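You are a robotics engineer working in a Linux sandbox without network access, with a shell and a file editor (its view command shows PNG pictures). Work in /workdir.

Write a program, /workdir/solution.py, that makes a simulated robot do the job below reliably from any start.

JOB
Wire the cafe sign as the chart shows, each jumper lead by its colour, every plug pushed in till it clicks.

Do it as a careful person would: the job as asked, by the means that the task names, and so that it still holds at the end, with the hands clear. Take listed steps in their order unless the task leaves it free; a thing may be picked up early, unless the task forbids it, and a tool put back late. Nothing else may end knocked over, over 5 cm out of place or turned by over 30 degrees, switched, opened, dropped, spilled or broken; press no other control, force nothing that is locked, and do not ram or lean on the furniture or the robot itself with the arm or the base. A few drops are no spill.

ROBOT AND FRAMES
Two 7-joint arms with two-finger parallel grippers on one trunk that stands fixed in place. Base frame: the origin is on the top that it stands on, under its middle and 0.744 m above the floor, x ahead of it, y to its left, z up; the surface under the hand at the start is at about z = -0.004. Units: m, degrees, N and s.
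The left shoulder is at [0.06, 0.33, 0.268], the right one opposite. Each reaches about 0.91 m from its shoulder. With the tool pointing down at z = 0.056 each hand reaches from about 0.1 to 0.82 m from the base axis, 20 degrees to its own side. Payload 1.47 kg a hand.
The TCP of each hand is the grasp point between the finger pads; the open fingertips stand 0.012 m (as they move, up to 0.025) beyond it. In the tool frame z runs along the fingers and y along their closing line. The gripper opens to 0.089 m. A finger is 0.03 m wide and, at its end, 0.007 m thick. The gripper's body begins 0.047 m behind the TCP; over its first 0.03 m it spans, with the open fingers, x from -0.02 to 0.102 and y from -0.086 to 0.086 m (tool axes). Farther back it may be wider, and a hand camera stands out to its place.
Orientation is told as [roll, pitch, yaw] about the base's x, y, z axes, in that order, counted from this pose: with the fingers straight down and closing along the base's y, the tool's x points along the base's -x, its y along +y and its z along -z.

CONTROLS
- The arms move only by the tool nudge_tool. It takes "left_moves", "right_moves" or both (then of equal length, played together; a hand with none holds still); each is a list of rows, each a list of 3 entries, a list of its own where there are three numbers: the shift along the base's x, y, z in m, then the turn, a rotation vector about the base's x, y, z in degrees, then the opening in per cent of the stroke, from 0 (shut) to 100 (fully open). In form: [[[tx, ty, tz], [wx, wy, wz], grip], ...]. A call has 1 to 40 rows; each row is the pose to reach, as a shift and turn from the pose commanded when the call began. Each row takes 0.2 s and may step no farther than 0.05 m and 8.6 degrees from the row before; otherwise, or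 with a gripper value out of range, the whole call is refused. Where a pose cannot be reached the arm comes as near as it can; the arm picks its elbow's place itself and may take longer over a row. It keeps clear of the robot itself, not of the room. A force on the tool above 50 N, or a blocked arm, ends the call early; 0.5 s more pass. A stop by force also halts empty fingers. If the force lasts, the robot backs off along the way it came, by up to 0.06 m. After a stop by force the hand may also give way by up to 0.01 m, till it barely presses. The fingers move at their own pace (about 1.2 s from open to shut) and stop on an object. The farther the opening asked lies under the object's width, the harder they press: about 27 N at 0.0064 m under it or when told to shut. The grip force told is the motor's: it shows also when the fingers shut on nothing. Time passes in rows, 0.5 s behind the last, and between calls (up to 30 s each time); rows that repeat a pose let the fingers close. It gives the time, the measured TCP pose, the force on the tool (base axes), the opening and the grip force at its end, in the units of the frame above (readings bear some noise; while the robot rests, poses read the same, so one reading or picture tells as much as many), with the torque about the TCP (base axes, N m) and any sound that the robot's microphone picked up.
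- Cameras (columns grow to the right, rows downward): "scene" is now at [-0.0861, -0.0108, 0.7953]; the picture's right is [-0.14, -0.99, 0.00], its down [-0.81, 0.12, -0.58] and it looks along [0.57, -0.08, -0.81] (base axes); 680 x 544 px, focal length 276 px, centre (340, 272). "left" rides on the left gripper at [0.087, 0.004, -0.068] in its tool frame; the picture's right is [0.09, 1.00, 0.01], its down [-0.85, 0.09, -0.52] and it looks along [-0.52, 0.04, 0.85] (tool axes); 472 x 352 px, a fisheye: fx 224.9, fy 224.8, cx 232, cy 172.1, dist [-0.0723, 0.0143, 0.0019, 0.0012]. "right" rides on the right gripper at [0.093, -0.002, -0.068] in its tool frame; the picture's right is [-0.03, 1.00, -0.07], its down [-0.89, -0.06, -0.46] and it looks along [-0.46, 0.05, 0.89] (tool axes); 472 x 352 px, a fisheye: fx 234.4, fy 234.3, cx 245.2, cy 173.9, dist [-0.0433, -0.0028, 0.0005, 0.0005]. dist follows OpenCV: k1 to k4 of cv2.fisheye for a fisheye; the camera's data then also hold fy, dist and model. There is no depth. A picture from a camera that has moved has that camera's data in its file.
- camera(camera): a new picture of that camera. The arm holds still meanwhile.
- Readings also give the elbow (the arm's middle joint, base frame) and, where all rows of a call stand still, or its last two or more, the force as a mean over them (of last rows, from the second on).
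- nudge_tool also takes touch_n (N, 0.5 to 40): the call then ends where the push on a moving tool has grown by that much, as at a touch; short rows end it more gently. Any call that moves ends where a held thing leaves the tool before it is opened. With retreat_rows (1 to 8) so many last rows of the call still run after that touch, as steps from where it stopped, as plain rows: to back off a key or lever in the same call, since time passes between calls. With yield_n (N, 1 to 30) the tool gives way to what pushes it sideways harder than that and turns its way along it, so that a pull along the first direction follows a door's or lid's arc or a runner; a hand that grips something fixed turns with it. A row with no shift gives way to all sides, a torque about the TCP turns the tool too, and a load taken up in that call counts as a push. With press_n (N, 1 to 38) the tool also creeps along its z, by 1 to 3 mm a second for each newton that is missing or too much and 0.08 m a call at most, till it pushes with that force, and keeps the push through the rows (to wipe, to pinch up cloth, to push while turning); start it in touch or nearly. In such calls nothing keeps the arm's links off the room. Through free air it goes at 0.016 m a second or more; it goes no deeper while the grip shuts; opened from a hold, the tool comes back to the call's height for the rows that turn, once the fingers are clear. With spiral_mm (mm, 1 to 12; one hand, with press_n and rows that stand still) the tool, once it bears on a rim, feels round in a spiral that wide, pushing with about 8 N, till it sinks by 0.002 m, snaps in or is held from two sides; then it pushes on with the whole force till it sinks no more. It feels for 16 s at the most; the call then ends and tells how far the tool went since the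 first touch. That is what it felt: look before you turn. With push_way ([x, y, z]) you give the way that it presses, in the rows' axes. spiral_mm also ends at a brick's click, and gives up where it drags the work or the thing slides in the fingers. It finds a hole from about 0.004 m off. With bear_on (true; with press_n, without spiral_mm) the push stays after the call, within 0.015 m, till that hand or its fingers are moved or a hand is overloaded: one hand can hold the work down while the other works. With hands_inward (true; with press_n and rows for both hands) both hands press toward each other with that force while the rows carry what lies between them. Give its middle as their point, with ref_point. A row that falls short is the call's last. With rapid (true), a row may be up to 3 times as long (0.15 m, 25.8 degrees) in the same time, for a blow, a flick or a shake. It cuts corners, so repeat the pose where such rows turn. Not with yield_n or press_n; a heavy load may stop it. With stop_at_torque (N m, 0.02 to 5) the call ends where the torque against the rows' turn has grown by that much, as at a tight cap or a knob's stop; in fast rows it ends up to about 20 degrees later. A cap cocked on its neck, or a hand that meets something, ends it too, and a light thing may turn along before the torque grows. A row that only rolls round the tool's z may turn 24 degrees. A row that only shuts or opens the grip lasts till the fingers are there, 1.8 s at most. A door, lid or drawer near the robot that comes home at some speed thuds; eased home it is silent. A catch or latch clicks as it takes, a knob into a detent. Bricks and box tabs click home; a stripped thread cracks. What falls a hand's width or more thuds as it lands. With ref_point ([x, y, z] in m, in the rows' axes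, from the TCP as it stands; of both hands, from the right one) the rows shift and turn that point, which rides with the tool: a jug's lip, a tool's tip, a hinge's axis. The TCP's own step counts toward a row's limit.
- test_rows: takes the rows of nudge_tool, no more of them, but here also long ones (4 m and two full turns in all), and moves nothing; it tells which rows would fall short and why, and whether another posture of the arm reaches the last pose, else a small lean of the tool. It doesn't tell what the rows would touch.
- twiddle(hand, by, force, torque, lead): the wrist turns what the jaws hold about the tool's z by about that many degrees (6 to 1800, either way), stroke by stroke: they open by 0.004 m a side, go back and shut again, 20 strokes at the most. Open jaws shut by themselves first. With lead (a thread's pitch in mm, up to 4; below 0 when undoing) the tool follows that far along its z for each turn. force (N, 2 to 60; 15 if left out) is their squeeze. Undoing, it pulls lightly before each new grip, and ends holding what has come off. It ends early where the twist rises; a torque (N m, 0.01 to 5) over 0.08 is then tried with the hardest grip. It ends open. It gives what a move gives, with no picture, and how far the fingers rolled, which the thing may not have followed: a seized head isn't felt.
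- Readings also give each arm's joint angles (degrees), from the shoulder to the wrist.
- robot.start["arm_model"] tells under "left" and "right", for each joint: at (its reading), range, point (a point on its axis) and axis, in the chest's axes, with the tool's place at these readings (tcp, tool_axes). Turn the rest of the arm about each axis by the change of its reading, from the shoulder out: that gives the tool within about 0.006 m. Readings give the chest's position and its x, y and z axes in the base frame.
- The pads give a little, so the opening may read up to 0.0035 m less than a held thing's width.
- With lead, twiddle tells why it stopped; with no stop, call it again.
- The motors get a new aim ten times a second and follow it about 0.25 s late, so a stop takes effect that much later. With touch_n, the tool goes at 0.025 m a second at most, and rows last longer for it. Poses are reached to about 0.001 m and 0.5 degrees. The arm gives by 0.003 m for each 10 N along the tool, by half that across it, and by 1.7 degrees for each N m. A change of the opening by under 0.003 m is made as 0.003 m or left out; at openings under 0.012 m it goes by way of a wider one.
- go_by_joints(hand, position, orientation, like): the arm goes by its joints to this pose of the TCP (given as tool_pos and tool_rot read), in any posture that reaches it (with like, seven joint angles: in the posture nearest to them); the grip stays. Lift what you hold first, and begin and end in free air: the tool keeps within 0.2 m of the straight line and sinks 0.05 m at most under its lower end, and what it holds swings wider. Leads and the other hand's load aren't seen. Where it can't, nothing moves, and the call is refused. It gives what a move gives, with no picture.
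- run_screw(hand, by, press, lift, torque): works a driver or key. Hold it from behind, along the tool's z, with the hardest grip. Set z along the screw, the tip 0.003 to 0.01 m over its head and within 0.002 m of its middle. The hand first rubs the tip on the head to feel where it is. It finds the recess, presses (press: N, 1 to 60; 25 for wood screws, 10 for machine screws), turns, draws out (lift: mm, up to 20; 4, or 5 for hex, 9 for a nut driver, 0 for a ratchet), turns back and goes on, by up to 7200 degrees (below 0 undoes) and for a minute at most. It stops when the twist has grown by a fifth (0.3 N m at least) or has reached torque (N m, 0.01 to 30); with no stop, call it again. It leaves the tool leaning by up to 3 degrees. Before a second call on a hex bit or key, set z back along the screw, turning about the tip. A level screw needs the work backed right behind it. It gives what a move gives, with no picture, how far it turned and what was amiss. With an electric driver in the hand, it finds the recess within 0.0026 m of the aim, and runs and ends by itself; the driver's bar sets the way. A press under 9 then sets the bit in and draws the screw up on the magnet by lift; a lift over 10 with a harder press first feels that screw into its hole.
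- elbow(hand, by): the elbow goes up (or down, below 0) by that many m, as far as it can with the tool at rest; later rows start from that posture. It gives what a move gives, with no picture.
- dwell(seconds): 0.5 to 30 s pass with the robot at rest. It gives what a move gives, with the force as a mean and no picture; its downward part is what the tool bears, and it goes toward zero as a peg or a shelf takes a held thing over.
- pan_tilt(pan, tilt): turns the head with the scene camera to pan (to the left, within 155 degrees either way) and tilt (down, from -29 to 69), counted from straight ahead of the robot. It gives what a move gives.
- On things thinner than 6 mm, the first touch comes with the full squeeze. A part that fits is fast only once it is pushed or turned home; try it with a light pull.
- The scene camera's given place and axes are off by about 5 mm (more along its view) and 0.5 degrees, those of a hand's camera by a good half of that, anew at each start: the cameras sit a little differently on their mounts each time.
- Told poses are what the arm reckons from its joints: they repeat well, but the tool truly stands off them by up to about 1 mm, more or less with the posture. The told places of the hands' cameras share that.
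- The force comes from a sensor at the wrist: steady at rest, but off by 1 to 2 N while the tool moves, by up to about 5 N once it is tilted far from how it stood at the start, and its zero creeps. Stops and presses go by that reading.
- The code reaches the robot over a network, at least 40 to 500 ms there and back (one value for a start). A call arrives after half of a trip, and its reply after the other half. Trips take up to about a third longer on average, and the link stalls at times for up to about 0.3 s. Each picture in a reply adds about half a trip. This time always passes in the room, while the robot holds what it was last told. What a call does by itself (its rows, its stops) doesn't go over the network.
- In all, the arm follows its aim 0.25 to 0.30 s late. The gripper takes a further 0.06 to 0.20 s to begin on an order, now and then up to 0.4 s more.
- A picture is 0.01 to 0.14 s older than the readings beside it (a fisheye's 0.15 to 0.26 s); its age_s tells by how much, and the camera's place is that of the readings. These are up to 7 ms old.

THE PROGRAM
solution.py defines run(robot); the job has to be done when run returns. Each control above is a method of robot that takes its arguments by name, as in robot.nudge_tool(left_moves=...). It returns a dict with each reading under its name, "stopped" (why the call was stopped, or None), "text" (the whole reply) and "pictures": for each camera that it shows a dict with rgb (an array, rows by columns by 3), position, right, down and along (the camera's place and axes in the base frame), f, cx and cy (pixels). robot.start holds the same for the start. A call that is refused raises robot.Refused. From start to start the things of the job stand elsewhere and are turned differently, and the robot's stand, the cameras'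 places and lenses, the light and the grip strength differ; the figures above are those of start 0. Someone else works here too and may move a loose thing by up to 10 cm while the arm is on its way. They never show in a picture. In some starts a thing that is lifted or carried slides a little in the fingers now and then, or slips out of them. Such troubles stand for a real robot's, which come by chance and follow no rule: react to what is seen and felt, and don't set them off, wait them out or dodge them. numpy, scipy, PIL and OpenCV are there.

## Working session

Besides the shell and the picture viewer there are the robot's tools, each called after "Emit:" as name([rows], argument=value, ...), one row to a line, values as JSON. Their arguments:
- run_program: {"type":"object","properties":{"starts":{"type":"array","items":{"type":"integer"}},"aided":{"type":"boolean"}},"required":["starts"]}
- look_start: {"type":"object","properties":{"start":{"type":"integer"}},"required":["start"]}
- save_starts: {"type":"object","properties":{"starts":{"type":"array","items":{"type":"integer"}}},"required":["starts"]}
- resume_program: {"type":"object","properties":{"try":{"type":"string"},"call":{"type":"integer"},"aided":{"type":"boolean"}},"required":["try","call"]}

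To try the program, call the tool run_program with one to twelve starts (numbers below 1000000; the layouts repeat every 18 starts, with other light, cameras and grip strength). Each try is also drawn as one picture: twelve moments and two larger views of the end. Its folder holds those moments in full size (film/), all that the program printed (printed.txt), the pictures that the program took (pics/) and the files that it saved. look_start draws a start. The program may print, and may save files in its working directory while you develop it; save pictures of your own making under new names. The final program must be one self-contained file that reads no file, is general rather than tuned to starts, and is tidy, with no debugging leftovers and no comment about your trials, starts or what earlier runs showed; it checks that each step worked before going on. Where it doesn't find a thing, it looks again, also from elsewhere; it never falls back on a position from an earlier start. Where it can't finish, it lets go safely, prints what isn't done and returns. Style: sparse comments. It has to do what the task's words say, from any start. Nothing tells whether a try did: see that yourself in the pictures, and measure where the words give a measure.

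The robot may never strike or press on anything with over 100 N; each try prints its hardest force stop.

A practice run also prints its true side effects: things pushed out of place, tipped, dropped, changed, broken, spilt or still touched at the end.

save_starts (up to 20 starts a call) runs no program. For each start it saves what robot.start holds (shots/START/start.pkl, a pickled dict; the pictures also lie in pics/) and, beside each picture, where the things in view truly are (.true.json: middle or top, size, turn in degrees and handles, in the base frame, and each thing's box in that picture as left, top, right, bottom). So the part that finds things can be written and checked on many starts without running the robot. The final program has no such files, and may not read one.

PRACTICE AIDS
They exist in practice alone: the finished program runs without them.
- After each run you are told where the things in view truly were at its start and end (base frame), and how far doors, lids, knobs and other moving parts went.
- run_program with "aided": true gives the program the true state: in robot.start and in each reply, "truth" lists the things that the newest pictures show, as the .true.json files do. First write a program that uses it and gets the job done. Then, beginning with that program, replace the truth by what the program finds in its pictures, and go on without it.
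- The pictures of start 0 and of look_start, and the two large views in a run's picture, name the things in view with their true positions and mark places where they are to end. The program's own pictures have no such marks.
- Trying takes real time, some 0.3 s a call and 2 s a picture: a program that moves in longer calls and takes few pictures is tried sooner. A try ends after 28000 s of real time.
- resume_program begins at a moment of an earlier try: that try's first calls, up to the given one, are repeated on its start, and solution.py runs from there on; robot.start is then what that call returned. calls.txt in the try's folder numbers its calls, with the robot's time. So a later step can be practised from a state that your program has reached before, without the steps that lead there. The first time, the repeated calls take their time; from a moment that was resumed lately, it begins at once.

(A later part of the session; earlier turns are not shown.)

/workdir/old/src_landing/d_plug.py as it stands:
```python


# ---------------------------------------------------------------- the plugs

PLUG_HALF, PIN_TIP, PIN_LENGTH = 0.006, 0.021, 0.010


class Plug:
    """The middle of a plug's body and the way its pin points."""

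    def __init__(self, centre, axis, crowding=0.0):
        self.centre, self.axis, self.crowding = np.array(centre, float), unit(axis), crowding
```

```bash
cd /workdir && cat src/g_hold.py src/h_job.py
```

```text
# ---------------------------------------------------------------- holding and plugging

class Hold:
    """A plug's seat between the fingertips: its middle and its axis in the tool's frame."""

    def __init__(self, centre, axis):
        self.centre, self.axis = np.array(centre, float), unit(axis)
        self.upright = -np.arctan2(axis[0], axis[2])

    @classmethod
    def of(cls, plug, pose):
        return cls((plug.centre - pose[0]) @ pose[1], plug.axis @ pose[1])

    def around(self, plug, azimuth, off=0.0):
        """The tool's pose that gives this hold of the plug, shifted by off."""
        axes = tool_axes(azimuth, self.upright)
        normal = np.cross(axes @ self.axis, plug.axis)
        axes = turn(unit(normal) * np.arctan2(norm(normal), plug.axis @ axes @ self.axis)) @ axes
        return plug.centre + off - axes @ self.centre, axes

    def pose(self, centre, azimuth, tilt=None):
        """The tool's pose with the plug at this place: pin down, unless the tool's tilt is given."""
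        if tilt is None:
            return self.around(Plug(centre, -UP), azimuth)
        return centre - tool_axes(azimuth, tilt) @ self.centre, tool_axes(azimuth, tilt)

    def plug(self, pose):
        return Plug(pose[0] + pose[1] @ self.centre, pose[1] @ self.axis)

    def tip(self, pose):
        return pose[0] + pose[1] @ (self.centre + PIN_TIP * self.axis)

    def tilted(self, angle):
        axis = turn((0, angle, 0)) @ self.axis
        return Hold(self.centre + PIN_TIP * (self.axis - axis), axis)

    def is_fit(self):
        """Whether the fingers have enough of the plug, and they and the camera stay off the sign when it is home."""
        corner = FINGER_CORNER - self.centre
        return (0.45 < -self.upright < 0.8 and corner @ self.axis < 0.0105
                and corner[0] > 0 and corner[2] > -0.005 * self.axis[2])


ENTERED = 0.0022
FINGER_CORNER = np.array([0.015, 0, 0.025])
ACROSS = Hold((0, 0, 0.0225), (1, 0, 0))
ALONG = Hold((0.0074, 0, 0.0224), (0.616, 0, 0.788))


class Funnel:
    """Where a socket's funnel-shaped mouth probably is, given the places at which the pin stuck."""

    def __init__(self, hole, lean):
        steps = np.arange(-30, 31) * 0.0003
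        self.places = lattice(hole, heading(lean), heading(lean + np.pi / 2), steps, steps)
        self.levels = hole[2] + PRINT_LEVEL + steps
        spread = 1 + (steps[:, None] / 0.003) ** 2 + (steps / 0.0018) ** 2
        self.odds = spread[..., None] ** -2.5 * (1 + (steps / 0.0016) ** 2) ** -2

    def stuck_at(self, tip):
        off = norm((self.places - tip)[..., :2])[..., None]
        due = self.levels - 0.8 * np.maximum(0.003 - off, 0)
        self.odds *= (np.exp(-0.5 * ((tip[2] - due) / 0.0003) ** 2) + 0.002) * np.interp(off, (0.0005, 0.0028), (0.05, 1))

    def aim(self):
        chance = ndimage.gaussian_filter(self.odds.sum(-1), 2)
        x, y, _ = self.places[np.unravel_index(chance.argmax(), chance.shape)]
        return np.array([x, y, self.levels[self.odds.sum((0, 1)).argmax()]])


def push_down(rig, hand, gap):
    """Pushes down, giving way sideways, till a click or till nothing sinks; then takes the load off.

    Gives whether it clicked and the tool's pose at the deepest."""
    rest, start = rig.force(hand), rig.pose(hand)[0]
    asked, drift = -(gap + 0.003) * UP, np.zeros(3)
    reply = rig.shift(hand, asked, 0.001, rest=2)
    level, load = np.inf, 0
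    for _ in range(45):
        force, height = rig.force(hand) - rest, rig.pose(hand)[0][2]
        if height < level - 0.00025:
            level, load = height, max(force[2], 2)
        depth = start[2] - gap - height
        if reply.get("heard") or force[2] > min(1.2 * load + 6, 42 if depth > ENTERED else 14) or depth > 0.016:
            break
        aside = force * (1, 1, 0)
        drift += 0.00004 * aside
        step = 0.00025 * aside + (norm(aside) < 3) * (drift - 0.0018 * UP)
        reply, asked = rig.shift(hand, step, rest=2), asked + step
    deepest = rig.pose(hand)
    say('push', reply.get("heard"), 'load', load, 'force', force)
    rig.shift(hand, deepest[0] - start - asked, 0.004, rest=2)
    return bool(reply.get("heard")), deepest


# ---------------------------------------------------------------- the job

OPEN, WIDE_OPEN = 0.027, 0.04
TRAY_FLOOR = 0.005
HOME_HEIGHT, CHECK_HEIGHT, WAIT_HEIGHT, HANG_HEIGHT = 0.012, 0.085, 0.13, 0.15
# Place along the sign, distance, azimuth and tilt of each line of sight.
SURVEY = [(-0.07, 0.27, 180, -15), (0.12, 0.27, 180, -15), (0, 0.3, -90, 25), (0, 0.2, 0, 5), (0.02, 0.27, 90, -35),
          (0.05, 0.24, 45, -20), (0.05, 0.3, -30, 15), (0.05, 0.22, 135, 0)]
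LEANS = np.radians(range(-180, 180, 15))


class Course:
    """One hand's poses with a lead.

    The giver picks the lead up by one plug, and the other hand catches the plug that hangs below.
    They swap heights, the giver lets go and catches its own plug likewise, and both plug in."""

    def __init__(self, place, sign, name, mate, lean, offer=None):
        self.place, self.name, self.hole, self.lean = place, name, sign.socket(name), lean
        self.giver = offer is not None
        away = unit(self.hole - sign.socket(mate))
        self.rise = [self.pose(ALONG, 0.03, 0.09, -0.4, 0.04 * away), self.pose(ALONG, 0.06, 0.197, 0)]
        self.ready, self.swap = self.pose(ALONG, 0.1, 0.06), self.rise
        if self.giver:
            self.ready = ACROSS.pose(place + 0.06 * heading(lean + offer) + 0.205 * UP, lean + offer, -0.75)
            self.swap = [self.pose(ACROSS, 0.06, 0.11, -0.75, 0.05 * away), self.pose(ACROSS, 0.03, 0.015, -0.8)]
        self.stand_off = self.pose(ALONG, 0.07, 0.045)
        self.lookouts = [self.pose(ALONG, 0.04, 0.04, shift=aside * heading(lean + np.pi / 2)) for aside in (0.1, -0.1)]
        self.abreast = self.pose(ALONG, 0.02, 0.02, shift=0.055 * away)
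        self.posture = None

    def pose(self, hold, out, up, tilt=None, shift=0.0):
        return hold.pose(self.place + out * heading(self.lean) + up * UP + shift, self.lean, tilt)

    def above(self, hold, height, out=0.02):
        return hold.pose(self.hole + out * heading(self.lean) + height * UP, self.lean)

    def outward(self, hold):
        return [self.above(hold, height, 0.05) for height in (0.075, 0.16)]

    def way(self):
        """All the poses, in step with those of the other hand's course."""
        catch = [self.stand_off, self.lookouts[0], self.stand_off, self.lookouts[1], self.stand_off, self.pose(ALONG, 0, 0)]
        if self.giver:
            passing = [self.ready] * len(catch) + self.swap + catch
        else:
            passing = catch + self.swap + self.swap[-1:] * len(catch)
        inward = [self.above(ALONG, WAIT_HEIGHT), self.above(ALONG, HOME_HEIGHT, 0)]
        return [self.ready, *passing, self.abreast, *inward, *self.outward(ALONG)]


class Job:
    def __init__(self, robot):
        self.rig = Rig(robot)
        self.sign = self.chart = self.face = self.colour = self.courses = None
        self.signs, self.holds, self.wiring, self.plugged = {}, {}, [], []

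    def refurnish(self):
        wired = [ends for _, *ends in self.wiring or () if all(name in self.plugged for name in ends)]
        self.rig.furnish(self.sign, self.chart, wired)

    # ------------------------------------------------------------ looking

    def overlook(self):
        """Finds the sign and the chart roughly with the head's camera."""
        rig = self.rig
        for head in (None, None, (0, 55), (20, 50), (-20, 50)):
            if head:
                rig.call("pan_tilt", pan=head[0], tilt=head[1])
            scene = rig.look("scene")
            (self.sign, match), (self.chart, outline) = find_sign(scene), find_chart(scene)
            say('overlook', match, outline)
            self.refurnish()
            if not rig.park(*HANDS) and match > 0.45 and outline > 0.15:
                return
        raise Trouble("the sign or its chart can't be found")

    def calibrate(self, hand):
        """Finds the sockets and the error of this hand's camera from several sides; gives the views."""
        rig, side, sightings = self.rig, SIDE[hand], []
        rig.grip(hand, OPEN)
        for across, distance, azimuth, tilt in SURVEY:
            azimuth = np.degrees(self.sign.yaw) + side * azimuth
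            view = rig.look_at(hand, self.sign.place((0.02, side * across, 0)), distance, azimuth, tilt)
            holes = view and spot_holes(view, self.sign)
            if holes:
                sightings.append((view, holes))
            if len(sightings) == 5:
                break
        if len(sightings) < 3:
            raise Trouble("the sockets can't be made out")
        self.sign, rig.mount[hand], sag = fit_sign(self.sign, sightings)
        say('sign', hand, self.sign.origin, self.sign.yaw, self.sign.scale, rig.mount[hand], sag, [len(h) for _, h in sightings])
        self.signs[hand] = self.sign
        if sag > 0.0015 or norm(self.signs["left"].origin - self.sign.origin) > 0.003:
            raise Trouble("the views of the sign don't agree")
        self.refurnish()
        return [view.remount(rig.mount[hand]) for view, _ in sightings]

    def survey(self):
        self.overlook()
        self.face = Face(self.calibrate("left") + self.calibrate("right"), self.sign)
        for distance, hand in itertools.product((0.28, 0.24, 0.32), HANDS[::-1]):
            view = self.rig.look_at(hand, self.chart.place(0, 0.18), distance, np.degrees(self.chart.yaw), -49, 10)
            self.wiring = view and read_chart(view, self.chart)
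            say(self.wiring)
            if self.wiring:
                return
        raise Trouble("the chart can't be read")

    def follow_sign(self, views):
        """Whether the sign has been moved; if so, its new place is noted."""
        signs = self.signs
        for step, reach, angles in ((3, 132, np.arange(-30, 31, 1.5)), (1, 6, np.arange(-2, 2.1, 0.25))):
            shift, angle, match = self.face.locate([(views[hand], signs[hand]) for hand in views], step, reach, angles)
            signs = {hand: sign.moved(shift, angle) for hand, sign in signs.items()}
        way = norm(signs["right"].origin - self.sign.origin) + 0.1 * abs(signs["right"].yaw - self.sign.yaw)
        say('follow', match, way)
        if match < 0.45 or way < 0.0025:
            return False
        self.signs, self.sign = signs, signs["right"]
        for course in self.courses.values():
            course.hole = self.sign.socket(course.name)
        self.refurnish()
        return True

    def ground(self, points):
        return np.full(points.shape[:-1], self.rig.table + TRAY_FLOOR)

    def lying(self, view, place, reach):
        plugs = find_lying(Sighting(view, self.colour), place, reach, self.ground, self.sign.boxes() + self.chart.boxes())
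        say('lying', self.colour, reach, [(p.centre.round(4).tolist(), round(float(p.score), 2)) for p in plugs[:4]])
        return [plug for plug in plugs if plug.score > 0.55]

    def search(self):
        """The lead's plugs, each with how crowded it lies."""
        found = []
        for hand in sorted(HANDS, key=lambda hand: (hand == "left") != (self.colour in ("yellow", "blue"))):
            for y in (0.33, 0.47):
                place = np.array([0.44, SIDE[hand] * y, self.rig.table])
                view = self.rig.look_at(hand, place, 0.33, SIDE[hand] * 90, 0)
                found += [(plug, crowding(view, plug)) for plug in self.lying(view, place, 0.27)
                          if all(norm(plug.centre - known.centre) > 0.015 for known, _ in found)]
                if len(found) > 1:
                    break
            if found:
                return sorted(found, key=lambda item: -item[0].score)[:2]
        raise Trouble("the lead can't be found")

    # ------------------------------------------------------------ planning

    def lean_costs(self, hand, hold, name, mate):
        """How awkward each lean at a socket is for the arm, and how near it brings the hand to the leads."""
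        arm, hole, costs = self.rig.arms[hand], self.sign.socket(name), []
        for lean in LEANS:
            place, axes = hold.pose(hole + HOME_HEIGHT * UP, lean)
            gap = [(box_distance(place + arm.hand_balls @ axes.T, arch) - arm.hand_radii).min() for arch in self.rig.arches]
            costs.append(self.rig.entry(hand, [(place, axes)])[0] + 4 * shortfall(min(gap, default=1), 0.06)
                         + 8 * shortfall(abs(wrap(lean - bearing(self.sign.socket(mate) - hole))), 2.4))
        return np.array(costs)

    def plan(self, giver, ends):
        """The easiest pair of courses for a lead."""
        rig, options, tried = self.rig, [], {}

        def trial(*key):
            if key not in tried:
                hand, place, (name, mate), lean, offer = key
                course = Course(np.array(place), self.sign, name, mate, lean, offer)
                cost, course.posture = rig.entry(hand, course.way())
                trail = None if cost == np.inf else rig.arms[hand].follow(course.posture[None], between(course.way(), parts=4))
                tried[key] = cost, course, trail
            return tried[key]

        for names in ((ends, ends[::-1]), (ends[::-1], ends)):
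            costs = [zip(self.lean_costs(hand, ALONG, *own), LEANS) for hand, own in zip(HANDS, names)]
            options += [(a + b, names, (left, right)) for (a, left), (b, right) in itertools.product(*costs)]
        middle = (self.sign.socket(ends[0]) + self.sign.socket(ends[1])) / 2
        best = (np.inf, None)
        for cost, names, leans in sorted(options):
            if cost >= best[0] - 1:
                break
            for x, offer in itertools.product((0.44, 0.49), (0, 0.5, -0.5)):
                place = (x, 0.4 * middle[1], middle[2] + HANG_HEIGHT)
                offers = [offer if hand == giver else None for hand in HANDS]
                strains, courses, trails = zip(*map(trial, HANDS, (place, place), names, leans, offers))
                gap = rig.apart("left", trails[0][:, 0], trails[1][:, 0]).min() if sum(strains) < np.inf else 0
                total = cost + sum(strains) / 2 + 3 * shortfall(gap, 0.05) + 0.3 * abs(offer)
                if gap > 0.015 and total < best[0]:
                    best = (total, dict(zip(HANDS, courses)))
                    note = (names[0], np.degrees(leans), total, np.array(strains), gap, x)
        if best[1] is None:
            raise Trouble("no way to the sockets")
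        say('plan', *note, len(tried))
        return best[1]

    # ------------------------------------------------------------ handling

    def pick_up(self):
        rig = self.rig
        found = self.search()
        top = np.mean([plug.centre for plug, _ in found], 0) * (1, 1, 0) + (rig.table + 0.34) * UP
        options = []
        for (plug, crowded), hand in itertools.product(found, HANDS):
            azimuth = bearing(plug.axis)
            way = [ACROSS.around(plug, azimuth, above * UP) for above in (0.16, 0, 0.08)] + [ACROSS.pose(top, azimuth, -0.2)]
            cost, posture = rig.entry(hand, way)
            options.append((cost + 20 * crowded, hand, plug, way, posture))
        cost, hand, plug, way, posture = min(options, key=lambda option: option[0])
        say('pick', self.colour, hand, plug.centre, np.degrees(bearing(plug.axis)), [round(float(o[0]), 2) for o in options], [round(float(c), 2) for _, c in found])
        if not np.isfinite(cost):
            raise Trouble("no way to the plug")
        rig.park(OTHER[hand])
        rig.travel(hand, posture)
        rig.glide({hand: [ACROSS.around(plug, bearing(plug.axis), 0.05 * UP)] * 2})
        plugs = self.lying(rig.look(hand), plug.centre, 0.02)
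        if not plugs:
            raise Trouble("the plug isn't there")
        plug = Plug(plugs[0].centre, plugs[0].axis * (1, 1, 0))
        rig.glide({hand: [ACROSS.around(plug, bearing(plug.axis), 0.014 * UP)]})
        for _ in range(2):
            if not rig.nudge({hand: between([rig.pose(hand), ACROSS.around(plug, bearing(plug.axis))], 0.002)}, touch_n=5)["stopped"]:
                break
        if not self.shut(hand, plug):
            raise Trouble("the fingers missed the plug")
        rig.glide({hand: way[2:]})
        return hand

    def shut(self, hand, plug):
        self.holds[hand] = Hold.of(plug, self.rig.pose(hand))
        self.holds[hand].centre[1] = self.holds[hand].axis[1] = 0
        self.rig.grip(hand, 0)
        return self.has_plug(hand)

    def has_plug(self, hand):
        return 0.009 < self.rig.state[hand + "_opening"] < 0.021

    def twirl(self, hand, angle):
        """Turns the lead that hangs from this hand about the plumb line, as far as there is room."""
        middle, (place, axes) = self.courses[hand].place, self.rig.pose(hand)
        for part in (1, 0.6, -1):
            turns = [turn(k * part * angle * UP) for k in (1 / 3, 2 / 3, 1)]
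            way = [(middle + t @ (place - middle), t @ axes) for t in turns]
            if self.rig.can_glide({hand: way}):
                self.rig.glide({hand: way}, 0.01)
                say('twirl', part * angle)
                return way[-2::-1] + [(place, axes)]
        return []

    def catch(self, hand, twirls=0):
        """Takes the plug that hangs from the other hand."""
        rig, course, back = self.rig, self.courses[hand], []
        out = heading(course.lean)
        for attempt in range(5):
            rig.grip(hand, WIDE_OPEN)
            sightings = []
            for lookout, seconds in zip(course.lookouts, (4, 0.5)):
                rig.glide({hand: [course.stand_off, lookout]})
                rig.call("dwell", seconds=seconds)
                sightings.append(Sighting(rig.look(hand), self.colour))
            plug = find_hanging(sightings, course.place)
            say('hang', self.colour, 2, course.place, plug.centre, plug.axis, plug.score)
            rig.glide({hand: [course.stand_off]})
            # A pin that points toward the hand would bring the hand's back against the cable.
            if plug.score < 0.35 or attempt < twirls + (plug.axis @ out > 0.2):
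                way = self.twirl(OTHER[hand], np.copysign(0.8, wrap(bearing(plug.axis) - course.lean)))
                back = way + back
                if way or plug.score < 0.35:
                    continue
            rig.glide({hand: [ALONG.around(plug, course.lean, 0.03 * out + 0.025 * UP)] * 3})
            plug = find_hanging(sightings + [Sighting(rig.look(hand), self.colour)], plug.centre)
            say('hang', self.colour, 3, course.place, plug.centre, plug.axis, plug.score)
            for _ in range(2):
                rig.glide({hand: [ALONG.around(plug, course.lean)] * 2}, 0.01)
            if self.shut(hand, plug):
                if back:
                    rig.glide({OTHER[hand]: back})
                return
        raise Trouble("the hanging plug can't be caught")

    def side_view(self, hand):
        """A pose from which the other hand's camera sees this hand's plug from the side."""
        rig, other = self.rig, OTHER[hand]
        arm, (_, axes) = rig.arms[other], rig.pose(other)
        plug, across = self.holds[hand].plug(rig.pose(hand)), rig.pose(hand)[1][:, 1]
        options = []
        for radius, angle in itertools.product((0.075, 0.1, 0.125), LEANS):
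            place = plug.centre + radius * heading(angle) + (WAIT_HEIGHT - CHECK_HEIGHT) * UP - axes @ ALONG.centre
            ray = (plug.centre - place) @ axes - arm.eye
            if unit(ray) @ arm.sight[:, 2] > 0.74 and unit(ray) @ unit(ALONG.centre - arm.eye) < 0.92:
                options.append((abs(unit(ray) @ axes.T @ across) * ramp(norm(ray), 0.08, 0.13) / (norm(ray) + 0.1), place))
        for worth, place in sorted(options, key=lambda option: -option[0]):
            if worth > 1.3 and rig.can_glide({other: [(place, axes)]}):
                return place, axes
        return None

    def check(self, hand):
        """Looks at the sign and at the plug's seat in the fingers; tells whether the plug can go in like this."""
        rig, other = self.rig, OTHER[hand]
        both = self.has_plug(other)
        for _ in range(3):
            waiting = {other: [self.courses[other].above(self.holds[other], WAIT_HEIGHT)]} if both else {}
            rig.glide({hand: [self.courses[hand].above(self.holds[hand], CHECK_HEIGHT)], **waiting}, 0.02)
            beside = both and self.side_view(hand)
            rig.glide({other: [beside] * 3} if beside else {})
            views = {camera: rig.look(camera) for camera in (other, hand)}
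            rig.glide(waiting)
            if not self.follow_sign(views):
                break
        pose, sightings = rig.pose(hand), [Sighting(views[hand], self.colour)]
        if beside:
            views[other].eye += self.signs[hand].origin - self.signs[other].origin
            sightings.append(Sighting(views[other], self.colour).past_fingers(pose, rig.state[hand + "_opening"]))
        due = self.holds[hand].plug(pose)
        plug = find_held(sightings, due, pose[1][:, 1])
        say('held', self.colour, hand, plug.centre, plug.axis, due.centre, due.axis, plug.score)
        if plug.score > 0.25:
            self.holds[hand] = Hold.of(plug, pose)
        return self.has_plug(hand) and self.holds[hand].is_fit()

    def aim(self, hand, hold, target):
        """Brings the pin's tip to the target, and gives where it is."""
        for _ in range(4):
            self.rig.glide({hand: [hold.pose(target + PIN_TIP * UP, self.courses[hand].lean)] * 3}, 0.012)
            tip = hold.tip(self.rig.pose(hand))
            if norm((tip - target)[:2]) < 0.0005:
                break
        return tip

    def push_in(self, hand, pecks):
        """Feels for the socket's mouth and pushes the plug in; tells whether it clicked."""
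        rig, hold, course = self.rig, self.holds[hand], self.courses[hand]
        hole = self.signs[hand].socket(course.name)
        funnel, swerve, tilts = Funnel(hole, course.lean), np.zeros(3), [0.09, -0.09]
        rig.glide({hand: [course.above(hold, 0.04, 0)]}, 0.02)
        target = funnel.aim()
        for _ in range(pecks):
            above = self.aim(hand, hold, target - swerve + 0.0025 * UP)
            clicked, deepest = push_down(rig, hand, above[2] - target[2])
            tip = hold.tip(deepest)
            say('peck', course.name, clicked, (1000 * (target - hole)).round(1), (1000 * (above - hole)).round(1), (1000 * (tip - hole)).round(1))
            if clicked:
                return True
            rig.shift(hand, 0.004 * UP, 0.001, rest=2)
            if tip[2] > target[2] - ENTERED:
                funnel.stuck_at(tip)
                target, swerve = funnel.aim(), (swerve + (tip - above) * (1, 1, 0)) / 2
            elif tilts:
                target[:2], hold = tip[:2], self.holds[hand].tilted(tilts.pop())
            else:
                break
        return False

    def plug_in(self, hand):
        rig, other = self.rig, OTHER[hand]
        for pecks in (4, 8, 14):
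            if not self.check(hand):
                break
            if self.has_plug(other):
                rig.glide({other: [self.courses[other].above(self.holds[other], CHECK_HEIGHT)]})
            if self.push_in(hand, pecks):
                self.plugged.append(self.courses[hand].name)
                rig.grip(hand, OPEN)
                rig.glide({hand: self.courses[hand].outward(self.holds[hand])})
                self.refurnish()
                return True
        return False

    def catch_anew(self, hand):
        """Lets this hand's plug hang from the other hand, and catches it again."""
        rig, other, courses = self.rig, OTHER[hand], self.courses
        rig.glide({h: [course.above(ALONG, HANG_HEIGHT), course.abreast] for h, course in courses.items()}, 0.02)
        ways = {hand: [courses[hand].abreast, courses[hand].pose(ALONG, 0.01, 0.005)], other: courses[other].rise}
        if not rig.can_glide(ways):
            raise Trouble("no room to hang the lead")
        rig.glide(ways, 0.02)
        self.catch(hand, 1)
        rig.glide({h: [course.abreast] for h, course in courses.items()}, 0.02)

    def wire(self, ends):
        say('colour', self.colour)
        rig = self.rig
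        giver = self.pick_up()
        taker, self.courses = OTHER[giver], self.plan(giver, tuple(ends))
        rig.travel(giver, self.courses[giver].posture, 0.4, 1.0)
        rig.travel(taker, self.courses[taker].posture)
        self.catch(taker)
        rig.glide({hand: course.swap for hand, course in self.courses.items()}, 0.02)
        self.catch(giver)
        rig.glide({hand: [course.abreast] for hand, course in self.courses.items()}, 0.02)
        for _ in range(4):
            if not self.check("left"):
                self.catch_anew("left")
            elif not self.plug_in("right"):
                self.catch_anew("right")
            elif self.plug_in("left"):
                return
            else:
                break
        raise Trouble("no click")

    def work(self):
        self.survey()
        for self.colour, *ends in self.wiring:
            self.wire(ends)
        for hand in HANDS:
            self.rig.travel(hand, PARKED)


def run(robot):
    Job(robot).work()
```

```bash
cd /workdir && cat src/d_plug.py && cat dev/hooks.py build.sh dev/all.sh dev/t_all.py
```

```text
# ---------------------------------------------------------------- the plugs

PLUG_HALF, PIN_TIP = 0.006, 0.0203
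ROUNDING = 0.0015
BODY = np.array([PLUG_HALF, PLUG_HALF, 0.0113]) - ROUNDING
# Along the axis, half width, weight and whether it has the lead's colour: pin, sleeve and cable.
ROUND_PARTS = np.array([(0.0155, 0.0019, 0.6, 0), (0.0184, 0.0018, 0.6, 0), (-0.0155, 0.0033, 1, 1),
                        (-0.0194, 0.0026, 1, 1), (-0.0238, 0.0019, 0.7, 1)])
CHROMA = np.array([1, -0.5 + 0.866j, -0.5 - 0.866j], np.complex64)


class Plug:
    """The middle of a plug's body, the way its pin points and how well the pictures bear that out."""

    def __init__(self, centre, axis, flat=None, score=0.0):
        self.centre, self.axis, self.flat, self.score = np.array(centre, float), unit(axis), flat, score


def ramp(value, start, end):
    return np.clip((value - start) / (end - start), 0, 1)


def tint(rgb, colour):
    """How much each pixel looks like a lead of this colour."""
    bright = rgb.max(-1)
    chroma = rgb @ CHROMA / (bright + 10)
    if colour == "white":
        return ramp(abs(chroma), 0.3, 0.13) * ramp(bright, 45, 130)
    share = chroma / (COLOURS[colour] @ CHROMA / max(COLOURS[colour]))
    return ramp(abs(share), 0.15, 0.85) * ramp(abs(np.angle(share)), 0.55, 0.2)


class Sighting:
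    """A picture made ready to be compared with plugs of one colour."""

    def __init__(self, view, colour):
        self.view, self.layers = view, {}
        self.tint = np.float32(tint(blur(view.rgb, 0.5), colour))
        self.clear = np.ones_like(self.tint)

    def past_fingers(self, pose, opening):
        """Leaves out what the nearer finger of a tool in this pose hides."""
        place, axes = pose
        side = np.sign((self.view.eye - place) @ axes[:, 1])
        corners = itertools.product((-0.016, 0.016), side * (opening / 2 + np.array([0, 0.008])), (-0.02, 0.026))
        pixels = self.view.pixel(place + np.array(list(corners)) @ axes.T)
        self.clear = blur(cv2.fillConvexPoly(self.clear, cv2.convexHull(np.int32(pixels.round())), 0.0), 1)
        return self

    def layer(self, width):
        if width not in self.layers:
            level = np.sqrt(blur(self.view.rgb, 0.55 * width) + 10) / 6
            chroma = 1.5 * (level @ CHROMA)
            self.layers[width] = np.float32(np.dstack([level.mean(-1), chroma.real, chroma.imag, blur(self.tint, 0.45 * width)]))
        return self.layers[width]

    def outline(self, centres, frames):
        """Points round the plugs as the camera sees them, with their outward normals, weights and colouring."""
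        normals = np.cross(unit(centres - self.view.eye)[:, None], frames)
        lengths, normals = norm(normals), unit(normals)
        flanks = np.sign(np.round(normals @ np.swapaxes(frames, 1, 2), 6)) * BODY @ frames + ROUNDING * normals
        axis, across = frames[:, 2], normals[:, 2]
        parts = [(PIN_TIP * axis, axis, 0.6 * lengths[:, 2], 0)]
        for side in (1, -1):
            parts += [(side * flanks[:, 2] + t * axis, side * across, lengths[:, 2], 1) for t in np.linspace(-0.008, 0.008, 5)]
            parts += [(t * axis + side * r * across, side * across, weight * lengths[:, 2], dyed) for t, r, weight, dyed in ROUND_PARTS]
            for i, t in itertools.product((0, 1), (-0.0042, 0, 0.0042)):
                point = side * flanks[:, i] + t * frames[:, i]
                free = ramp(abs(dot(point, across)) + 0.0025 * (dot(point, axis) > 0), 0.002, 0.005)
                parts.append((point, side * normals[:, i], lengths[:, i] * free, 1))
        points, normals, weights, dyed = zip(*parts)
        return centres[:, None] + np.stack(points, 1), np.stack(normals, 1), np.stack(weights, 1), np.array(dyed), across

    def score(self, centres, frames, slack):
        """How well plugs in these poses match, give or take the slack."""
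        points, normals, weights, dyed, across = self.outline(centres, frames)
        pixel = norm(centres[0] - self.view.eye) / self.view.focal[0]
        width = max(round(slack / pixel), 1)
        layer, step = self.layer(width), max(slack, 0.9 * pixel) * normals
        jump = self.view.sample(points - step, layer) - self.view.sample(points + step, layer)
        edge = dot(jump[..., :3], jump[..., :3]) ** 0.75
        shown = weights * self.view.sample(points, self.clear)
        rim = dot(shown, 0.7 * edge / (edge + 0.05) + 0.8 * dyed * jump[..., 3]) / (0.8 * shown + 0.2 * weights).sum(1)
        spots = np.array(list(itertools.product((-0.0075, -0.0025, 0.0025, 0.0075), (-0.003, 0.003))))
        spots = centres[:, None] + spots @ np.stack([frames[:, 2], across], 1)
        face, shown = self.view.sample(spots, layer), self.view.sample(spots, self.clear)
        rough = (norm(face[:, 2:, :3] - face[:, :-2, :3]) * shown[:, 2:] * shown[:, :-2]).mean(1)
        dye = dot(face[..., 3], shown) / (shown.sum(1) + 0.1)
        return (rim - 1.5 * rough) * ramp(dye, 0.1, 0.45) * self.view.sees(centres, 8)


def agreement(sightings, centres, frames, slack=0.0):
    parts = np.array_split(np.arange(len(centres)), 1 + len(centres) // 4000)
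    return np.concatenate([np.mean([s.score(centres[part], frames[part], slack) for s in sightings], 0) for part in parts])


def plug_frames(axes, flats):
    """Rows of two side normals and the axis."""
    flats = unit(flats - axes * dot(flats, axes)[..., None])
    return np.stack([flats, np.cross(axes, flats), axes], -2)


def fit_plug(sightings, centre, frame, doubt, rounds=14):
    """The best matching plug near this pose; doubt tells how unlikely poses are in themselves."""
    random = np.random.default_rng(0)
    mean, spread = np.zeros(6), np.diag([0.0025] * 3 + [0.16, 0.16, 0.45]) ** 2
    for slack in 0.002 * 0.8 ** np.arange(rounds):
        tries = random.multivariate_normal(mean, spread, 260)
        tries[0] = mean
        centres = centre + tries[:, :3]
        frames = turn(-tries[:, 3:] * UP) @ turn(-tries[:, 3:] * (1, 1, 0)) @ frame
        scores = agreement(sightings, centres, frames, slack) - doubt(centres, frames)
        best = tries[np.argsort(-scores)[:26]]
        spread = 0.3 * spread + 0.7 * (best - mean).T @ (best - mean) / len(best)
        mean = best.mean(0)
    return Plug(centres[0], frames[0, 2], frames[0, 0], scores[0])


def find_plugs(sightings, places, frames, doubt, most):
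    """The plugs that match best near any of these places in any of these attitudes."""
    centres, frames = np.repeat(places, len(frames), 0), np.tile(frames, (len(places), 1, 1))
    scores = agreement(sightings, centres, frames, 0.0028) - doubt(centres, frames)
    plugs = []
    for _ in range(most):
        k = scores.argmax()
        plugs.append(fit_plug(sightings, centres[k], frames[k], doubt))
        scores[(norm(centres - centres[k]) < 0.012) & (frames[:, 2] @ frames[k, 2] > 0.5)] = -np.inf
    plugs.sort(key=lambda plug: -plug.score)
    return [plug for k, plug in enumerate(plugs) if all(norm(plug.centre - other.centre) > 0.012 for other in plugs[:k])]


def find_hanging(sightings, place):
    steps = np.arange(-11, 12) * 0.004
    places = np.array([p for p in itertools.product(steps, steps, steps[4:-4]) if norm(p) < 0.045]) + place
    axes = unit([0.27 * heading(angle) - UP for angle in np.radians(range(0, 360, 60))] + [-UP])

    def doubt(centres, frames):
        return 0.03 * (norm(centres - place) / 0.04) ** 2 + 0.1 * (1 + frames[:, 2, 2])

    return find_plugs(sightings, places, plug_frames(axes, heading(0.4)), doubt, 5)[0]


def find_lying(sighting, place, reach, ground, screens=()):
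    """The plugs within reach of a place that no screen hides; ground gives the height of what lies under points."""
    view, steps = sighting.view, np.arange(-reach, reach, 0.003)
    grid = lattice(place, *np.eye(3)[:2], steps, steps)
    grid[..., 2] = ground(grid) + PLUG_HALF
    dye = view.sample(grid, sighting.tint) * view.sees(grid, 8)
    edges = ndimage.gaussian_gradient_magnitude(view.sample(grid), (0.5, 0.5, 0)).max(-1)
    places = grid[(blur(dye, 0.9) > 0.3) & (ndimage.maximum_filter(edges, 5) > 4)]
    for screen in screens:
        places = places[box_distance(np.linspace(places, view.eye, 30), screen).min(0) > 0.012]
    if not len(places):
        return []

    def doubt(centres, frames):
        height = centres[:, 2] - ground(centres) - PLUG_HALF
        return 0.03 * np.log1p((height / 0.001) ** 2 + (frames[:, 2, 2] / 0.08) ** 2 + (frames[:, :2, 2].prod(1) / 0.3) ** 2)

    axes = np.array([heading(angle) for angle in np.radians(range(0, 360, 15))])
    return find_plugs([sighting], places, plug_frames(axes, UP), doubt, 8)


def find_held(sightings, due, across):
    """The plug that is due between the fingers; their own camera alone doesn't tell how far off it is."""
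    frame = plug_frames(due.axis, across)
    firm = 1 if len(sightings) > 1 else 30

    def doubt(centres, frames):
        off, lean = (centres - due.centre) @ frame.T / (0.0015, 0.005, 0.006), frames[:, 2] @ frame[:2].T / (0.05, 0.1)
        return 0.02 * (dot(off ** 2, (1, firm, 1)) + dot(np.log1p(lean ** 2), (1, firm)))

    steps = np.arange(-7, 8) * 0.002
    places = lattice(due.centre, frame[1], frame[2], steps, steps).reshape(-1, 3)
    frames = np.array([turn((0, 0, roll)) @ turn((pitch, 0, 0)) @ frame for roll in (0, 0.78) for pitch in (-0.3, 0, 0.3)])
    fits = [fit_plug(sightings, due.centre, start, doubt) for start in frames[1::3]]
    return max(fits + find_plugs(sightings, places, frames, doubt, 2), key=lambda plug: plug.score)


def crowding(view, plug):
    """How much else lies where the fingers come down beside a plug."""
    beside = np.concatenate([np.arange(-25, -10), np.arange(11, 26)]) / 1000
    patch = view.sample(lattice(plug.centre, plug.axis, np.cross(UP, plug.axis), np.arange(-11, 12) / 1000, beside))
    return ramp(norm(patch - np.median(patch, (0, 1))), 35, 80).mean()


import pickle as _pickle, time as _time, traceback as _tb
class _Spy:
    colour = None
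    def __init__(s, robot):
        s._r = robot; s.start = robot.start; s.Refused = robot.Refused; s.n = 0; s.log = []; s.truth = {}
        s.out = open('trace.txt', 'w')
        s._note('start', {}, robot.start)
    def _note(s, name, kw, r):
        s.log.append((s.n, name, kw, {k: v for k, v in r.items() if k not in ('pictures', 'text')}))
        if r.get('truth'):
            for c in COLOURS:
                t = [x for x in r['truth'] if x['name'].startswith(c)]
                if len(t) == 3: s.truth[c] = t
        known = ('left_', 'right_', 'chest', 'head', 'pictures', 'text', 'truth', 'arm_model')
        odd = {k: v for k, v in r.items() if not k.startswith(known) and k not in ('t', 'taken') and 'allow a turn' not in k and v is not None}
        h = kw.get('hand') or kw.get('camera') or ('left' if 'left_moves' in kw else 'right' if 'right_moves' in kw else None)
        line = f"{s.n} t={r.get('t')} {name} {h} " + str({k: v for k, v in kw.items() if k in ('touch_n', 'press_n', 'spiral_mm')} or '')
        if h in HANDS and h+'_tool_pos' in r:
            line += f" {r[h+'_tool_pos']} {r[h+'_tool_rot']} F{r[h+'_contact_force']} op {r[h+'_opening']} g{r[h+'_grasp_force']}"
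            if name == 'go_by_joints': line += f" q{np.round(r[h+'_joint angles']).astype(int).tolist()} dq {np.abs(np.array(r[h+'_joint angles'])-kw['like']).max():.1f}"
        if s.colour in s.truth and name != 'camera': line += ' | ' + ' '.join(f"{x['centre']}y{x['yaw']:.0f}t{x['tilt']}" for x in s.truth[s.colour] if 'plug' in x['name'])
        s.out.write(line + (f' {odd}' if odd else '') + '\n'); s.out.flush()
    def say(s, *a):
        if a[0] == 'colour': s.colour = a[1]
        s.out.write('# ' + ' '.join(str(np.round(x, 4).tolist()) if isinstance(x, (np.ndarray, float, np.floating)) else str(x) for x in a) + '\n'); s.out.flush()
    def __getattr__(s, name):
        def f(**kw):
            try: r = getattr(s._r, name)(**kw)
            except s._r.Refused as e:
                s.n += 1; s.log.append((s.n, name, kw, str(e))); s.say(s.n, 'REFUSED', name, e); raise
            s.n += 1; s._note(name, kw, r); return r
        return f
SPY = None
def say(*a): SPY.say(*a)
_run = run
def run(robot):
    global SPY
    SPY = _Spy(robot); t = _time.process_time()
    try: _run(SPY)
    except Exception: say(_tb.format_exc()); print(_tb.format_exc()[-70:])
    finally:
        say('cpu', _time.process_time() - t); _pickle.dump(SPY.log, open('log.pkl', 'wb'))
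#!/bin/bash
# usage: build.sh [extra dev files...]
cd /workdir; cat src/*.py "$@" > solution.py; python3 -m py_compile solution.py && wc -l solution.py
#!/bin/bash
export OMP_NUM_THREADS=1 OPENBLAS_NUM_THREADS=1; o=${1:-0}
python3 dev/t_all.py $(seq $o $((o+8))) > tmp/o1 2>&1 & python3 dev/t_all.py $(seq $((o+9)) $((o+17))) > tmp/o2 2>&1; wait; cat tmp/o1 tmp/o2 | sed 's/, /,/g'
# whole job on the kinematic stand-in, perception replaced by the saved true places
exec(open('/workdir/dev/ld.py').read()); exec(open('/workdir/dev/truth.py').read())
import traceback
W=[('red','SUPPLY','FLASHER IN')]+[(c,'FLASHER '+n,'LETTER '+l) for c,n,l in zip(['yellow','green','blue','white'],'1234','CAFE')]
def say(*a):
    if a[0]=='plan': print(' ',a[1][0][0]+a[1][0][-1],a[2].round().astype(int).tolist(),f'{a[3]:.0f} g{a[5]*1000:.0f}',end='',sep='')
    if a[0]=='pick': print(' |',a[2][0],end='')
def grip(s,h,o): s.opening[h]=o; s.state[h+'_opening']=s.robot.st[h+'_opening']=max(o,0.0124); return max(o,0.0124)
Rig.grip=grip; Rig.look=lambda s,c: View(s.robot.start['pictures'][c])
def search(j):
    T=[t for t in j.things if t['name'].startswith(j.colour)]
    lead=[t for t in T if 'lead' in t['name']]
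    c=np.array(lead[0]['centre']) if lead else np.array([0.45,0.35 if j.colour in('yellow','blue') else -0.35,0.003])
    j.now=[Plug(c+(s*0.115,rng.normal(0,.02),0.004),heading(np.pi*(s<0)+rng.normal(0,.5)),score=1) for s in (1,-1)]
    return [(p,rng.exponential(0.03)) for p in j.now]
Job.search=search; Job.lying=lambda j,v,p,r,*a: sorted(j.now,key=lambda q:norm(q.centre-p))
def find_hanging(s,place):
    global H
    if len(s)==2: H=Plug(place+rng.normal(0,.01,3),rng.normal(0,.16,3)*(1,1,0)-UP,score=1)
    return H
find_held=lambda s,due,a: (len(s)<2 and J.has_plug('left') and J.has_plug('right') and print(' noside',end=''),due)[1]
Job.follow_sign=lambda j,v: False
def push_in(j,h,n): j.rig.glide({h:[j.courses[h].above(j.holds[h],HOME_HEIGHT,0)]}); return True
Job.push_in=push_in
for n in map(int,sys.argv[1:]):
    rng=np.random.default_rng(n); f=Fake(globals(),n%18); f.st['stopped']=None; J=job=Job(f); sc=View(f.start['pictures']['scene']); job.sign,m=find_sign(sc); job.chart,o=find_chart(sc)
    job.things=[t for g in glob.glob(f'shots/{n%18}/pics/*.true.json') for t in (lambda d:d['things'] if isinstance(d,dict) else d)(json.load(open(g)))]
    job.signs={h:job.sign for h in HANDS}; job.wiring=W; job.refurnish(); t=time.time(); print(n,f'{m:.2f} {o:.2f} ',end='')
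    try:
        job.rig.park(*HANDS)
        for h in HANDS: print(''.join('+' if job.rig.look_at(h,job.sign.place((0.02,SIDE[h]*v,0)),d,np.degrees(job.sign.yaw)+SIDE[h]*a,tl) else '-' for v,d,a,tl in SURVEY[:6]),end=' ')
        print('+' if job.rig.look_at('right',job.chart.place(0,0.18),0.28,np.degrees(job.chart.yaw),-49,10) else '-',end='')
    except Trouble as e: print(' !!',e,end='')
    for job.colour,*ends in W:
        try: job.wire(ends)
        except Trouble as e:
            print(' !!',e,[x.lineno for x in traceback.extract_tb(e.__traceback__)][1],[x.name for x in traceback.extract_tb(e.__traceback__)][2],end=''); job.plugged+=ends; job.refurnish()
            for h in HANDS: f.setq(h,PARKED); job.rig.state.update(f.st); job.rig.grip(h,OPEN)
    print(f' {time.time()-t:.0f}s',flush=True)
```

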